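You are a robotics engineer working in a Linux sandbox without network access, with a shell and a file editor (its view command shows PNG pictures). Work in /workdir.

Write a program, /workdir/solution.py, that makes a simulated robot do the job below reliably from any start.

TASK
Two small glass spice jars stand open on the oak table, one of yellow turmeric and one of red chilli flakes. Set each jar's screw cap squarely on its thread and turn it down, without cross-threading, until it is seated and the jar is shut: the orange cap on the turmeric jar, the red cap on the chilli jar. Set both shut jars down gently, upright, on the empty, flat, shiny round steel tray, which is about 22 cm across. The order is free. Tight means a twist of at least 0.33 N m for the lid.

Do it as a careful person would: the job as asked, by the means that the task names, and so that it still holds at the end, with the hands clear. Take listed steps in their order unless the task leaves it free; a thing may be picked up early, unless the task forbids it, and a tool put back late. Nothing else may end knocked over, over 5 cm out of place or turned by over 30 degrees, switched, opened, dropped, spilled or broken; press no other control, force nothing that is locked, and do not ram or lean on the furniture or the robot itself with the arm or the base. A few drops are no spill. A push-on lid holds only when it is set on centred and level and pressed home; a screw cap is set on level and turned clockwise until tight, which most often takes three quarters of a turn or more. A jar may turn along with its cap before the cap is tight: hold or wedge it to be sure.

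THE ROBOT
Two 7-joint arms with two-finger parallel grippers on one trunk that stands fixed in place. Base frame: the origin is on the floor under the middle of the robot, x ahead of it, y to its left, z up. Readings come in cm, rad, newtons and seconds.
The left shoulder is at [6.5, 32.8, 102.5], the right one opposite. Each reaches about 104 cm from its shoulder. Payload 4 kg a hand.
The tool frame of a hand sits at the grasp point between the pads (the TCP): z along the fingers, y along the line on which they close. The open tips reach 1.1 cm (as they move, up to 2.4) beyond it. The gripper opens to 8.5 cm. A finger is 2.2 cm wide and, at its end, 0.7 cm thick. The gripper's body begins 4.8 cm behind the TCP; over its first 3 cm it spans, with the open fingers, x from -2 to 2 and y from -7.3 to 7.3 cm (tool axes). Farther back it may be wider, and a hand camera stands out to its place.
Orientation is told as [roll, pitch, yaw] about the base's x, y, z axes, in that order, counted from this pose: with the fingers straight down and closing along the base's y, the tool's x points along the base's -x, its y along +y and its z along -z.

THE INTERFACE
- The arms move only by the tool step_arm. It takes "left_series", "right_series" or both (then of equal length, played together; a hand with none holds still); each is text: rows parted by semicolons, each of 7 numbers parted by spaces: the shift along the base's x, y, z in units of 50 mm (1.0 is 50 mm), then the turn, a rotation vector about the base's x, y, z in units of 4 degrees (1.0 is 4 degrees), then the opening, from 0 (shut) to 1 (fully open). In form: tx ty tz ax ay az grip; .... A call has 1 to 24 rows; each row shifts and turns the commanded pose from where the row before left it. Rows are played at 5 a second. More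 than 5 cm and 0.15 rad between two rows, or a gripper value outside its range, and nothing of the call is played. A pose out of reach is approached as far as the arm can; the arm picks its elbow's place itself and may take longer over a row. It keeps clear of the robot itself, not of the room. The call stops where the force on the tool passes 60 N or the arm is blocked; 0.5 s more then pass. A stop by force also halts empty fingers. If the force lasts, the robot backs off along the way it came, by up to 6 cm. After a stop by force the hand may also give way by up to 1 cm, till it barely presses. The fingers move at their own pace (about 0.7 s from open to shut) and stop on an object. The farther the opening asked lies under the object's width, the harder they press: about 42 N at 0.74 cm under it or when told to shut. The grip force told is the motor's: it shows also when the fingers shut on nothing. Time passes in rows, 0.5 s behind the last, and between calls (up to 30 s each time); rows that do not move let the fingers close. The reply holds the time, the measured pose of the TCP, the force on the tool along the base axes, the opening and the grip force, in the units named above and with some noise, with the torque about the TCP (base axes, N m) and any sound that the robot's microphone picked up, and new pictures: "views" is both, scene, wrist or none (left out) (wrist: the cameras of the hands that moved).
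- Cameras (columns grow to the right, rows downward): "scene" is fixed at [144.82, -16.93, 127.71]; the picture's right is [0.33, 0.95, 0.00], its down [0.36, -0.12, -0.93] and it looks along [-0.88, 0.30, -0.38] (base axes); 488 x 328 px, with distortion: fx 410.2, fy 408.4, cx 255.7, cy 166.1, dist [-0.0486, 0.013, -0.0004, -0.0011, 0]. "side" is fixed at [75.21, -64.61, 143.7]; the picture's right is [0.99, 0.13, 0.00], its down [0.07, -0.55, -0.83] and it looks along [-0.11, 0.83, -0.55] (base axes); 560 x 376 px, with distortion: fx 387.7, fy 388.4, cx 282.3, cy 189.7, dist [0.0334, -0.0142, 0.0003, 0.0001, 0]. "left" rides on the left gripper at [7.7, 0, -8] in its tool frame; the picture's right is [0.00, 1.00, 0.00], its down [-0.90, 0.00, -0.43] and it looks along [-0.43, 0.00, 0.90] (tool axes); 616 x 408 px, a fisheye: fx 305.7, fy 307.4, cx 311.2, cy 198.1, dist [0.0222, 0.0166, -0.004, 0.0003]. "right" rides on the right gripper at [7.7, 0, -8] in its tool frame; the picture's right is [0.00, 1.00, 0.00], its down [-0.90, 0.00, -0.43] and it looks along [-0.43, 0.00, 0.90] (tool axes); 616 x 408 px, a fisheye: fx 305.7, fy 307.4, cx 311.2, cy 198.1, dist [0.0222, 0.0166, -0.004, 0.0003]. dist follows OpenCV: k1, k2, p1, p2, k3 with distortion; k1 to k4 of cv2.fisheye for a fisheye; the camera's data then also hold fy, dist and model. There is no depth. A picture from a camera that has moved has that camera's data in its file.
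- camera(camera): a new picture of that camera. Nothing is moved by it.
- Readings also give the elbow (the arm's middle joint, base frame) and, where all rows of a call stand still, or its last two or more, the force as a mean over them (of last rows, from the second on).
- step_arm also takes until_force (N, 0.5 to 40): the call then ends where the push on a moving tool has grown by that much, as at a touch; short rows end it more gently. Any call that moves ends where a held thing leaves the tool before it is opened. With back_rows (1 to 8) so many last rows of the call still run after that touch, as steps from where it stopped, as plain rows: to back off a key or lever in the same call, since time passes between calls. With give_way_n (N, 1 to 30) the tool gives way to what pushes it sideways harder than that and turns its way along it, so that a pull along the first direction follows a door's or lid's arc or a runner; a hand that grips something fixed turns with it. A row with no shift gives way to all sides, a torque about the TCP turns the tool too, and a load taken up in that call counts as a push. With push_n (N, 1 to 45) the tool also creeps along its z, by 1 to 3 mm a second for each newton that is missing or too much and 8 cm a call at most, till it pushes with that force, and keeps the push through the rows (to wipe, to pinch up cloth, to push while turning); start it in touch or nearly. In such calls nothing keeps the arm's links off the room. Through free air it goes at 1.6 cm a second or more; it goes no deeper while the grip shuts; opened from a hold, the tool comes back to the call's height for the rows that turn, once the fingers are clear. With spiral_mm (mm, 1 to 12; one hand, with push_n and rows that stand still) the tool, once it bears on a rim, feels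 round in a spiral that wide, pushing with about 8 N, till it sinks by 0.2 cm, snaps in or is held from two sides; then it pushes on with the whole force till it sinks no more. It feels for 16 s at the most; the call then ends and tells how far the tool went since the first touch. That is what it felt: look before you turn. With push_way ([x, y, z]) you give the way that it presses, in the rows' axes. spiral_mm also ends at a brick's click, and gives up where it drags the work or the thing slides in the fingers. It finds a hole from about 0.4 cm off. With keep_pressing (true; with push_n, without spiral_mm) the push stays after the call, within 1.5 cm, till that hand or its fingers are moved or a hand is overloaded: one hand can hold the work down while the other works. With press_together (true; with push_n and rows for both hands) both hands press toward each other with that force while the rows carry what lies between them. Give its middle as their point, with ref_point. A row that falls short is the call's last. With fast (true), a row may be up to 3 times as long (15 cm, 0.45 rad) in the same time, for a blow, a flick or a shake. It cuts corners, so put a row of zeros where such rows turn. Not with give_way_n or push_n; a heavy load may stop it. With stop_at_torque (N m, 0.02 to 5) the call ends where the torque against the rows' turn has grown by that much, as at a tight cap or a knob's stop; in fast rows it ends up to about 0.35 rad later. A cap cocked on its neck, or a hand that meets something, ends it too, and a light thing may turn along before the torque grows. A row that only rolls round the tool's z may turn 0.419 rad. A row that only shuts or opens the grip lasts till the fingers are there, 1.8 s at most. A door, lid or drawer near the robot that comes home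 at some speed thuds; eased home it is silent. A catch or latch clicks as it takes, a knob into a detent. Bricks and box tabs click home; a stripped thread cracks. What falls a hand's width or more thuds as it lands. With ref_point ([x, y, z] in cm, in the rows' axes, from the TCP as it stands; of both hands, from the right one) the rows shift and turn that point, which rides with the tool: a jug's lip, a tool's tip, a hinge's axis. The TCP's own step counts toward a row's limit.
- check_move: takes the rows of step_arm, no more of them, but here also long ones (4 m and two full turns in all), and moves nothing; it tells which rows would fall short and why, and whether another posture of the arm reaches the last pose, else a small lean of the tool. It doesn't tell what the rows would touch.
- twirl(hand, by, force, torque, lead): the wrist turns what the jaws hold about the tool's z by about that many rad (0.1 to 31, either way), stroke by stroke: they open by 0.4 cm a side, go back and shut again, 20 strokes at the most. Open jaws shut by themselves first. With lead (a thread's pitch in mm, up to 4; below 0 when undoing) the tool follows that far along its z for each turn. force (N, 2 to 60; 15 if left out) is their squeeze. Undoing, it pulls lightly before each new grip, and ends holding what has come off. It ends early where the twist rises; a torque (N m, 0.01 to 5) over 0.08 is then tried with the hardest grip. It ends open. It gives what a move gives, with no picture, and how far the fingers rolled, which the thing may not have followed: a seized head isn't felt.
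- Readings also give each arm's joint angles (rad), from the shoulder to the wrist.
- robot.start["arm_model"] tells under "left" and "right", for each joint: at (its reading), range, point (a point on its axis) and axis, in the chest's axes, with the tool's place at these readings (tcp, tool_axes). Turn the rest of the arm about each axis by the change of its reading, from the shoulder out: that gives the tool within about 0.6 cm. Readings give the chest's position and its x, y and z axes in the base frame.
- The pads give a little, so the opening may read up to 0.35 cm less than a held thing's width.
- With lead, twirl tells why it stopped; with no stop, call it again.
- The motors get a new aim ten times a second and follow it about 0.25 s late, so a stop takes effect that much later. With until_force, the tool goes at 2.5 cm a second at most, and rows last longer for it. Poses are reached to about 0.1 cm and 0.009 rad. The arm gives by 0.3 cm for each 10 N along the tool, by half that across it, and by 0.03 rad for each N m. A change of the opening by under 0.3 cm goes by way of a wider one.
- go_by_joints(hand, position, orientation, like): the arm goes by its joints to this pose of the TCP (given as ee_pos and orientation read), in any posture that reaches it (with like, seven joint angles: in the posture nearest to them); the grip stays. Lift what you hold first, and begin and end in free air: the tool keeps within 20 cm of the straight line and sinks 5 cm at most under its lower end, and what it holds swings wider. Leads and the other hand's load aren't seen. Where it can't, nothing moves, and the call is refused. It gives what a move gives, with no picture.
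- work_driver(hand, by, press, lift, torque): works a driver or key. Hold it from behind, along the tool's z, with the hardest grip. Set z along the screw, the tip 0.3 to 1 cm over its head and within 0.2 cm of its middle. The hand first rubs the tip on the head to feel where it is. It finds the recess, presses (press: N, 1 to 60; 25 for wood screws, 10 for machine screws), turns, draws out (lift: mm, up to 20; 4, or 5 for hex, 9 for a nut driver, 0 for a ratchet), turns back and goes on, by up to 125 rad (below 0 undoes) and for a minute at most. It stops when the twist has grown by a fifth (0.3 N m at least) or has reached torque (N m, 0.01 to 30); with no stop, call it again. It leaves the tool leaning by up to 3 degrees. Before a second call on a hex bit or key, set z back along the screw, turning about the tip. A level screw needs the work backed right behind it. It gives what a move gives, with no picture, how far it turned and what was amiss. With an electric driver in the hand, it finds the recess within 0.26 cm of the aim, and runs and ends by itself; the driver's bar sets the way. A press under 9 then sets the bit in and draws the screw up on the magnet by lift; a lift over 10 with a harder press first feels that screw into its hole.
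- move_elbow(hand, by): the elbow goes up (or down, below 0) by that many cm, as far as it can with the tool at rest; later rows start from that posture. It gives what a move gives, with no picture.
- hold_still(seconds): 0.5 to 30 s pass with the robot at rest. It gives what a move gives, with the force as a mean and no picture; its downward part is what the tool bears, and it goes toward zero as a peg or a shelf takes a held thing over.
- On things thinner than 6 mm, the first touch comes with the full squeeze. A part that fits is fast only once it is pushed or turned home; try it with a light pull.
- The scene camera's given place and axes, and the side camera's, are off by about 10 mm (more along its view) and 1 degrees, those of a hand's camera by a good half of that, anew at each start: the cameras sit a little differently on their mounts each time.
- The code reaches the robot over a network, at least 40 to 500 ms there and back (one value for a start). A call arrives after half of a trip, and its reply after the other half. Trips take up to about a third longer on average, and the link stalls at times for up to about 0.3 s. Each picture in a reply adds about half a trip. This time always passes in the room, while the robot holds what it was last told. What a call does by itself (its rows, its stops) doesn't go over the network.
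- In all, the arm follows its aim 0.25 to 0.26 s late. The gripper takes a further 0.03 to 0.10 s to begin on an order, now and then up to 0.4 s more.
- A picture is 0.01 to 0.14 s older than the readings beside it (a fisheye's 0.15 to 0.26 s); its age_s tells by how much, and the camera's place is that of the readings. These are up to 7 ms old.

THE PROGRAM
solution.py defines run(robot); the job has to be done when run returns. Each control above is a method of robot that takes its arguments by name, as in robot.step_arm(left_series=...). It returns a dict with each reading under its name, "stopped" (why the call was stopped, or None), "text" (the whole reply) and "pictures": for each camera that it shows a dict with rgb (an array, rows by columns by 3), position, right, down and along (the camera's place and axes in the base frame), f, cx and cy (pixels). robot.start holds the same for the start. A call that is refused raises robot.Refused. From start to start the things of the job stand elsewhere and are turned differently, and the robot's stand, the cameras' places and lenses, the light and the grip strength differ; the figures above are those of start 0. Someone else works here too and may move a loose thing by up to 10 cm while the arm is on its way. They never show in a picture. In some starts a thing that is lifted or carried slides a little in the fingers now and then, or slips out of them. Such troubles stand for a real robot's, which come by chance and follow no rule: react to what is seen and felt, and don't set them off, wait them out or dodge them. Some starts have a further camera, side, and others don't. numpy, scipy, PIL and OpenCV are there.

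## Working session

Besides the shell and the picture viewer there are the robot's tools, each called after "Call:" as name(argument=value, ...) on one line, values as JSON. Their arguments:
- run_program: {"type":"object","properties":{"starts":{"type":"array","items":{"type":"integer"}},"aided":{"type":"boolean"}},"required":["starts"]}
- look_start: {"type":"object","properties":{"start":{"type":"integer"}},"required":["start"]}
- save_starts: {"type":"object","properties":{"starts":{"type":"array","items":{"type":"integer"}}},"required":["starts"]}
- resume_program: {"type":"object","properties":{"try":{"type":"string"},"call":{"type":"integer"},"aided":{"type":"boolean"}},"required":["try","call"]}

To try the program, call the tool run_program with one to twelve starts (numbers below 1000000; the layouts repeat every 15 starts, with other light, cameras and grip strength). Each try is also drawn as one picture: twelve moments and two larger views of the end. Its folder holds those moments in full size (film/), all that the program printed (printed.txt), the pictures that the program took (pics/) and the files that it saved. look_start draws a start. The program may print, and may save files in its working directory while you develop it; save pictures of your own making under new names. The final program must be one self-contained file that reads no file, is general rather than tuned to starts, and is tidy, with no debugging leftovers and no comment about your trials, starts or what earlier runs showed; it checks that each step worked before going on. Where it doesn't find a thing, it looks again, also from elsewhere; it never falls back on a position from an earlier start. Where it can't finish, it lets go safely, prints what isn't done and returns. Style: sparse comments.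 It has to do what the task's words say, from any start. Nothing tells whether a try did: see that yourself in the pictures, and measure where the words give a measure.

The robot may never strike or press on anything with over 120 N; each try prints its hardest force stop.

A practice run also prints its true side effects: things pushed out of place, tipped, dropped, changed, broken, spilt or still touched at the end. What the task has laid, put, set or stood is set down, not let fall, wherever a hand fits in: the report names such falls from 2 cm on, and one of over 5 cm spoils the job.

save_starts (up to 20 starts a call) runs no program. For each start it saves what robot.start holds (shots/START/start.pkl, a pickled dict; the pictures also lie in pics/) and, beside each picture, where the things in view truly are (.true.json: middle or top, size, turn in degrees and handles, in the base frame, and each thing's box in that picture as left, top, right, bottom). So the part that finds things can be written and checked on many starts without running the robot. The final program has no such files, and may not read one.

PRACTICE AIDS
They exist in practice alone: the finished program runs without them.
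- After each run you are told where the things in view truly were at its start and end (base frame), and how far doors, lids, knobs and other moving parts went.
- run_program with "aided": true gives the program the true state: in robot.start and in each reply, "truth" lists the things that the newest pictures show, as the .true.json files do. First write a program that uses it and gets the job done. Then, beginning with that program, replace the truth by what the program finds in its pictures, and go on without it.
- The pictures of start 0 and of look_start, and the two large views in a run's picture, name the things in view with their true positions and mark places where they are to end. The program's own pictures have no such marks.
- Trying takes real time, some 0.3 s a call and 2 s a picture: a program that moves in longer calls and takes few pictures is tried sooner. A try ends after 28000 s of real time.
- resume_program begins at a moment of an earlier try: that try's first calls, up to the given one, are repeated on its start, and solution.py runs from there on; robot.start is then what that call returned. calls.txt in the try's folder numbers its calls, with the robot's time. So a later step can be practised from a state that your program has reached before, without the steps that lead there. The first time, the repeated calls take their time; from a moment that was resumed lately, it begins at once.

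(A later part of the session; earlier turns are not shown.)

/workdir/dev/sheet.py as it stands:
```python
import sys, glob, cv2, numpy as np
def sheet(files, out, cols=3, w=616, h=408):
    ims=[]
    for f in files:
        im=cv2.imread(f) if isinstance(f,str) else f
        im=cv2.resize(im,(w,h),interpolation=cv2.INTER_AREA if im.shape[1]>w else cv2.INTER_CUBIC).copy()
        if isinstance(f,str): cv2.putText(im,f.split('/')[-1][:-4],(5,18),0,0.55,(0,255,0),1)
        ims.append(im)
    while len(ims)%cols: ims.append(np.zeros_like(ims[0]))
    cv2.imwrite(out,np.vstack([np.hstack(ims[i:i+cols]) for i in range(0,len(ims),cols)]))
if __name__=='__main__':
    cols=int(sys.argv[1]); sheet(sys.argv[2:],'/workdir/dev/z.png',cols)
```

```bash
cd /workdir && cat src/50_job.py; cat dev/ld.py dev/fake.py dev/build.py
```

```text
# ---------------------------------------------------------------- the job

# Poses for looking round, from the left shoulder; the right arm takes their mirror images.
ROUNDS = [[(49, 0, 15.5, 0, 42), (52, -16.5, 12.5, -20, 42), (54, -11.5, 5.5, -65, 20), (57, -5.5, 5.5, 50, 15)],
          [(66, -3, 12, 10, 45), (62, -24, 12, -35, 40), (45, -20, 16, 20, 30), (52, 8, 12, 25, 35)]]


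class Job(Scene):

    # ---- looking

    def look_round(self, arm, poses):
        if arm.posture != "down":
            arm.take_posture("down")
        views = []
        for x, y, z, heading, tilt in poses:
            arm.go(pose(arm.shoulder + [x, y * arm.side, z], heading * arm.side, tilt))
            views.append(arm.look())
        arm.go(arm.home("down"))
        return views

    def survey(self):
        """Find everything anew; the first time, also the table's height and how the cameras sit."""
        tag("survey")  # DEV
        views, z = [], self.table.z if self.table else None
        for thing in self.things():
            thing.foot = None
        for poses in ROUNDS:
            for arm in self.arms:
                views += self.look_round(arm, poses)
            if z is None:
                fit = calibrate(views)
                if fit is None:
                    continue
                mounts, z = fit
                for arm in self.arms:
                    own = [view for view in views if view.hand == arm.hand]
                    arm.mount, arm.gain = mounts[arm.hand], balance(own, z)
                    for view in own:
                        view.gain = arm.gain
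                log("calibrated", z, mounts)  # DEV
            centre = np.append(np.mean([arm.shoulder[:2] for arm in self.arms], 0) + [74, 0], z)
            wanted = self.jars + [jar.cap for jar in self.jars if not jar.capped] + [self.tray]
            for thing in wanted:
                thing.foot = search(views, thing, centre, (36, 66), self.jars_but(thing))
                log("found", thing.name, thing.foot)  # DEV
            self.table = Table(views, centre, (36, 66), self.things())
            if len(self.things()) == len(wanted):
                break
        if self.table is None or self.tray.foot is None:
            raise Setback("the tray was not found")
        self.holder, self.capper = sorted(self.arms, key=lambda arm: apart(arm.shoulder, self.tray.foot))

    def jars_but(self, thing):
        return [jar for jar in self.things(but=thing) if jar in self.jars]

    def relocate(self, thing, views, reach=0.0):
        """Correct the thing's place from fresh views, looking as far as `reach` if it has gone; gives the change."""
        jars = self.jars_but(thing)
        for jar in jars:
            if all(jar is not arm.load for arm in self.arms) and any(is_gone(view, jar) for view in views):
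                raise Setback(f"the {jar.name} has been moved")
        foot, fit = trace(views, [view.past(jars) for view in views], thing.parts, thing.foot)
        log("relocate", thing.name, foot, "change", foot - thing.foot, "fit %.2f" % fit)  # DEV
        if fit < max(thing.least_fit, 0.3) or apart(foot, thing.foot) > 2.0:
            foot = search(views, thing, thing.foot, (reach, reach), jars) if reach else None
        if foot is None:
            raise Setback(f"the {thing.name} is not where it was")
        change, thing.foot = norm(foot - thing.foot), foot
        return change

    def watch_tray(self, arm):
        """Bring a free hand to where its camera has the tray in view."""
        heading = bearing(self.tray.foot - arm.shoulder) + 15 * arm.side
        place = arm.shoulder + 57 * toward(heading + 8 * arm.side)
        self.travel(arm, pose([*place[:2], self.table.z + 31], heading - 25 * arm.side, 42))

    # ---- moving and gripping

    def travel(self, arm, goal):
        path = self.route(arm, arm.pose, goal, arm.load)
        if path is None:
            raise Setback(f"the {arm.hand} hand has no clear way")
        if not isinstance(arm.load, Jar):
            arm.go(*path, speed=13.0 if arm.load else 16.0)
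        elif arm.play(dense(arm.pose, path), until_force=1.2):
            raise Slip(f"the {arm.load.name} touched something on its way")

    def close_on(self, arm, thing):
        arm.grip(0.0)
        if abs(arm.width - 2 * thing.radius) > 0.45:
            raise Setback(f"the {arm.hand} hand has not got the {thing.name}")

    def lift(self, arm, thing):
        arm.load = thing
        arm.go(moved(arm.pose, (JAR_LIFT if thing in self.jars else CAP_LIFT) * UP), speed=5.0)

    def set_down(self, arm):
        """Lower the load until it stands; gives by how much it has slid down in the fingers."""
        load = arm.load
        level = self.table.z + (JAR_GRIP if load in self.jars else CAP_GRIP)
        if not arm.touch_down(arm.place[2] - level + 0.9):
            raise Setback(f"the {load.name} did not touch down")
        load.foot, arm.load = gripped_foot(arm.pose, self.table.z), None
        log("touched at %.2f" % (arm.place[2] - level))  # DEV
        return arm.place[2] - level

    def put_aside(self, arm):
        """Set the load down on the nearest flat ground."""
        load = arm.load
        shifts = plane((0, 0), (18, 18), 1.0, 0.0).reshape(-1, 3)
        ends = moved(np.tile(arm.pose, (len(shifts), 1)), shifts[norm(shifts, axis=1).argsort()])
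        ends[:, 2] = self.table.z + (JAR_GRIP if load in self.jars else CAP_GRIP)
        ends = ends[self.can_stand(load, gripped_foot(ends, self.table.z)) & arm.reaches(ends)][:500]
        room = self.room(ends, hand_points(CAP_OPENING), self.things(but=load), self.hand_of(self.other(arm)))
        for end in ends[room > 0.5][:40]:
            if apart(end, arm.pose) < 0.5:
                break
            start = moved(arm.pose, 1.8 * UP)
            path = self.route(arm, start, moved(end, min(start[2] - end[2], 4.6) * UP), load)
            if path:
                arm.go(start, *path, speed=6.0)
                break
        self.set_down(arm)

    def let_go(self, arm):
        """Open the hand and raise it clear of what it held."""
        if arm.load and arm.width > 2:
            self.put_aside(arm)
        arm.load = None
        side = arm.posture == "side"
        if arm.place[2] < self.table.z + 14:
            arm.grip(FULL_OPENING if side else CAP_OPENING)
            arm.go(over_jar(arm.pose) if side else over_cap(arm.pose), speed=8.0)

    def go_home(self, arm, posture=None):
        self.let_go(arm)
        if norm(arm.pose - arm.home(arm.posture)) > 3:
            self.travel(arm, arm.home(arm.posture))
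        if posture not in (None, arm.posture):
            arm.take_posture(posture)

    def take_jar(self, arm, jar, heading):
        tag("take_jar", jar.name)  # DEV
        if arm.posture != "side":
            self.go_home(arm, "side")
        arm.grip(FULL_OPENING)
        self.travel(arm, over_jar(jar_grip(jar.foot, heading)))
        self.relocate(jar, [arm.look()])
        grip = jar_grip(jar.foot, heading)
        arm.go(grip + 0.6 * (over_jar(grip) - grip), speed=8.0)
        self.relocate(jar, [arm.look()])
        arm.go(jar_grip(jar.foot, heading), speed=7.0)
        self.close_on(arm, jar)

    def take_cap(self, cap, tilts):
        tag("take_cap", cap.name)  # DEV
        arm = self.capper
        for _ in range(4):
            pick = self.best_cap_grip(cap.foot, tilts, self.things(but=cap), self.hand_of(self.holder))
            if pick is None:
                break
            arm.opening = CAP_OPENING
            self.travel(arm, over_cap(pick[0]))
            if self.relocate(cap, [arm.look()], reach=13) < 0.8:
                arm.go(cap_grip(cap.foot, *pick[0][3:]), speed=6.0)
                self.close_on(arm, cap)
                return
        raise Setback(f"the {cap.name} cannot be gripped")

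    def bring_cap_near(self, cap):
        """Shift a cap that only a leaning hand can grip to where an upright hand can take it."""
        arm = self.capper
        self.take_cap(cap, (15, 30))
        tag("bring_cap_near", cap.name)  # DEV
        spots = self.free_spots(cap, 2.5)
        spots = spots[arm.reaches(np.array([over_cap(cap_grip(spot, 0, 0)) for spot in spots]), 1.5)]
        ends = np.array([cap_grip(spot, *arm.pose[3:]) for spot in spots])
        room = self.room(ends, hand_points(CAP_OPENING), self.things(but=cap))
        crowding = sum(np.maximum(12 - apart(spots, jar.foot), 0) for jar in self.jars_but(cap))
        best = (apart(spots, cap.foot) + 2 * crowding + 20 * np.maximum(2 - room, 0)).argmin()
        self.lift(arm, cap)
        self.travel(arm, moved(ends[best], CAP_LIFT * UP))
        self.set_down(arm)
        self.go_home(arm)

    def bring_jar(self, jar, arm, start, end, hold):
        """Get the jar to the place for capping, and into the holder's grip there."""
        self.take_jar(arm, jar, start[3])
        if norm(start - end) > 1:
            tag("carry", jar.name)  # DEV
            self.lift(arm, jar)
            self.travel(arm, moved(end, JAR_LIFT * UP))
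            if self.set_down(arm) > 0.6:
                raise Slip(f"the {jar.name} has slid in the fingers")
        if arm is self.capper:
            self.go_home(arm, "down")
            self.take_jar(self.holder, jar, hold[3])
        elif norm(start - end) > 1:
            arm.grip(2 * JAR_R + 1.0)
            self.close_on(arm, jar)

    # ---- capping

    def find_mouth(self, jar):
        tag("find_mouth", jar.name)  # DEV
        heading = self.holder.pose[3]
        self.capper.opening = CAP_OPENING
        self.travel(self.capper, mouth_sight(jar.foot, heading))
        view = self.capper.look()
        self.holder.look()  # DEV
        foot, fit = trace([view], [view.clear], jar.mouth, jar.foot, (0.7, 0.35, 0.15))
        log("mouth", foot, "change", foot - jar.foot, "fit %.2f" % fit)  # DEV
        ahead = toward(heading)
        jar.foot = (self.holder.place + ahead * ((foot - self.holder.place) @ ahead)) * [1, 1, 0] + self.table.z * UP

    def approach_low(self, cap, goal):
        """Carry the cap just over the table toward the goal, as far as there is room."""
        arm = self.capper
        line = between(arm.pose, pose([*goal[:2], arm.place[2]], *arm.pose[3:]), 1.0, 1.0)
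        sweep = np.stack([moved(line, rise * UP) for rise in (0, 4, 8, 12)])
        room = self.room(sweep, hand_points(4), self.things(but=cap), self.hand_of(self.holder)).min(0)
        free = np.cumprod((room > 2.2) & self.can_stand(cap, line[:, :3]) & arm.reaches(line)).sum()
        if free > 2:
            arm.go(line[free - 1], speed=10.0)

    def put_cap_on(self, jar):
        arm, cap = self.capper, jar.cap
        self.find_mouth(jar)
        self.take_cap(cap, [0])
        tag("put_cap_on", cap.name)  # DEV
        arm.look()  # DEV
        seat = cap_on_jar(jar.foot, self.holder.pose[3])
        self.lift(arm, cap)
        self.approach_low(cap, seat)
        self.travel(arm, moved(seat, 2.0 * UP))
        arm.look()  # DEV
        self.holder.look()  # DEV
        arm.touch_down(2.7, 4.0)
        log("cap height %.2f" % (arm.place[2] - seat[2]))  # DEV
        if arm.place[2] > seat[2] + 0.4:
            arm.nudge(rows=5, push_n=8, spiral_mm=6)
            log("cap height after spiral %.2f" % (arm.place[2] - seat[2]))  # DEV
        if arm.place[2] > seat[2] + 0.8:
            raise Setback(f"the {cap.name} does not go on")
        arm.look()  # DEV
        self.holder.look()  # DEV
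        arm.load = None
        jar.set_capped(True)

    def tighten(self, jar):
        """Turn the cap in short strokes, which keep the hand off the holder's camera, until the twist is high."""
        tag("tighten", jar.name)  # DEV
        arm, middle = self.capper, self.holder.pose[3]
        if arm.opening:
            arm.opening = CAP_OPENING
            seat = cap_on_jar(jar.foot, middle)
            self.travel(arm, moved(seat, 5 * UP))
            arm.go(seat, speed=5.0)
            self.close_on(arm, jar.cap)
        turned = peak = 0.0
        while turned < 620 and peak < AIM_NM - 0.03:
            left = arm.pose[3] - (middle - 35)
            if left < 2.5:
                arm.grip(2 * CAP_R + 1.0)
                arm.nudge(swing=middle + 35 - arm.pose[3], rows=5)
                self.close_on(arm, jar.cap)
                continue
            swing = min(left, 11.8, max(2.5, (AIM_NM - peak) / 0.028))
            ease = np.clip([0.015, 0.015, 0.03] * (arm.force - 3 * UP), -0.12, 0.12)
            if arm.nudge(ease, -swing, rows=2):
                raise Setback(f"the hand was stopped while it turned the {jar.cap.name}")
            self.holder.note(arm.reply)
            turned += swing
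            peak = max(peak, (arm.torque[2] - self.holder.torque[2]) / 2)
            log("turned %.0f twist %.2f" % (turned, peak))  # DEV
        jar.tight = peak > TIGHT_NM
        print(jar.name, "turned %.0f twist %.2f" % (turned, peak))  # DEV
        arm.grip(CAP_OPENING)
        self.holder.look()  # DEV

    # ---- serving

    def serve(self, arm, jar):
        """Stand the gripped jar on the tray, while the other hand keeps the tray in view."""
        tag("serve", jar.name)  # DEV
        free = self.other(arm)
        if free.posture != "down":
            self.go_home(free, "down")
        self.let_go(free)
        self.watch_tray(free)
        self.relocate(self.tray, [free.look()], reach=14)
        self.lift(arm, jar)
        for _ in range(3):
            ends = moved(self.tray_grips(arm, jar)[0][:10], JAR_LIFT * UP)
            end = next((end for high in (False, True) for end in ends if self.route(arm, arm.pose, end, jar, high)), None)
            if end is None:
                break
            self.travel(arm, end)
            jar.foot = gripped_foot(end, self.table.z)
            if self.relocate(self.tray, [free.look(), arm.look()], reach=14) < 1.0:
                self.set_down(arm)
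                self.let_go(arm)
                self.relocate(jar, [arm.look(), free.look()])
                self.go_home(free)
                return
        raise Setback("there is no way to the tray")

    def next_jar(self):
        """Take the jar that is easiest now through all its steps."""
        waiting = [jar for jar in self.jars if jar.foot is not None and not self.is_served(jar)
                   and (jar.capped or jar.cap.foot is not None)]
        for jar in waiting:
            if not jar.capped and not self.capper.reaches(over_cap(cap_grip(jar.cap.foot, 0, 0)), 0.6):
                self.bring_cap_near(jar.cap)
        plans = [((jar.tight and self.plan_serving(jar)) or self.plan_work(jar), jar) for jar in waiting]
        log("plans", [(jar.name, plan and (round(plan[0]), plan[1].hand, *plan[2:])) for plan, jar in plans])  # DEV
        plans = [(plan, jar) for plan, jar in plans if plan]
        if not plans:
            raise Setback("no jar can be worked on")
        (_, arm, start, end, hold), jar = min(
            plans, key=lambda pair: pair[0][0] + apart(pair[1].foot, self.holder.shoulder))
        self.go_home(self.other(arm))
        if end is None:
            self.take_jar(arm, jar, start[3])
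            return self.serve(arm, jar)
        self.bring_jar(jar, arm, start, end, hold)
        if not jar.capped:
            self.put_cap_on(jar)
        if not jar.tight:
            self.tighten(jar)
        if not jar.tight:
            raise Setback(f"the {jar.cap.name} does not get tight")
        self.serve(self.holder, jar)

    def work(self):
        informed = False
        for _ in range(8):
            try:
                if not informed:
                    self.survey()
                while not all(self.is_served(jar) for jar in self.jars):
                    self.next_jar()
                for arm in self.arms:
                    self.go_home(arm)
                return
            except Setback as why:
                print("Trying again:", why)
                log("SETBACK", why)  # DEV
                informed = isinstance(why, Slip)
                for arm in (self.capper, self.holder):
                    self.let_go(arm)
                    if not informed:
                        self.go_home(arm)


def run(robot):
    job = Job(robot)
    try:  # DEV
        job.work()
    finally:  # DEV
        dump()  # DEV
import sys,glob
_n=__name__; __name__='x'
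exec(''.join(open(f).read() for f in sorted(glob.glob('/workdir/src/*.py'))))
__name__=_n
sys.path.insert(0,'/workdir/dev')
from sheet import sheet
def shots(d):
    S=pickle.load(open(f'/workdir/runs/{d}/shots.pkl','rb'))
    last={s['hand']:s for s in S}
    for s in S:
        l=last[s['hand']]
        s['view']=View(s['hand'],s['pic'],s['place'],s['axes'],s['width'],l['mount'],l['gain'])
    return S
def true(s,name,near=None):
    c=[np.array(t[1]) for t in s['truth'] if t[0]==name]
    if near is not None: c.sort(key=lambda a:norm(a-near))
    return c[0] if c else None
def crop(v,pts,half=50,k=5,img=None):
    uv=[v.project(p) for p in pts]; c=uv[0].reshape(-1,2).mean(0).astype(int)
    im=v.rgb[:,:,::-1] if img is None else cv2.cvtColor((img*255).astype(np.uint8),cv2.COLOR_GRAY2BGR)
    M=np.array([[k,0,k*(half-c[0])],[0,k,k*(half-c[1])]],float)
    im=cv2.warpAffine(im,M,(2*half*k,2*half*k),flags=cv2.INTER_CUBIC)
    for u,col in zip(uv,[(0,255,0),(255,255,0),(255,0,255),(255,255,255)]):
        for x,y in u.reshape(-1,2)@M[:,:2].T+M[:,2]: cv2.circle(im,(int(x),int(y)),1,col,-1)
    return im
def ring(c,r,z): return np.append(c[:2],z)+r*toward(np.arange(0.,360,10))
# planner check without the robot, on the saved survey views
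exec(open('/workdir/solution.py').read())
import sys
cal=pickle.load(open('/workdir/dev/cal011.pkl','rb'))
class R: pass
def make(s):
    r=R(); r.start=pickle.load(open(f'/workdir/shots/{s}/start.pkl','rb'))
    job=Job(r); d=f'runs/011_start{s}'
    S=pickle.load(open(d+'/shots.pkl','rb')); mounts,z=cal[d]
    views=[View(x['cam'],x['pic'],*x['pose'],8.5,mounts[x['cam']],None) for x in S]
    for arm in job.arms:
        own=[v for v in views if v.hand==arm.hand]; g=balance(own,z)
        for v in own: v.gain=g
        arm.pose=arm.home('down'); arm.place=arm.pose[:3]
    centre=np.array([80,0,z])
    for thing in job.jars+[j.cap for j in job.jars]+[job.tray]:
        thing.foot=search(views,thing,centre,(36,66),job.things(thing))
    job.table=Table(views,centre,(36,66),job.things())
    job.capper,job.holder=job.arms
    return job
if __name__=='__main__':
  for s in map(int,sys.argv[1:]):
    t0=time.time(); job=make(s); print(s,[(t.name,t.foot[:2]) for t in job.things()],'%.1f'%(time.time()-t0))
    for jar in job.jars:
        t0=time.time(); p=job.plan_work(jar)
        print('   ',jar.name,p and (round(p[0],1),p[1].hand,*p[2:]),job.capper.reaches(over_cap(cap_grip(jar.cap.foot,0,0)),0.6),'%.1f'%(time.time()-t0))
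import glob,sys,re
src=''.join(open(f).read() for f in sorted(glob.glob('/workdir/src/*.py')))
if len(sys.argv)>1 and sys.argv[1]=='final':
    src=''.join(l for l in src.splitlines(True) if not l.rstrip().endswith('# DEV'))
open('/workdir/solution.py','w').write(src)
compile(src,'solution.py','exec')
print(len(src.splitlines()),'lines')
```

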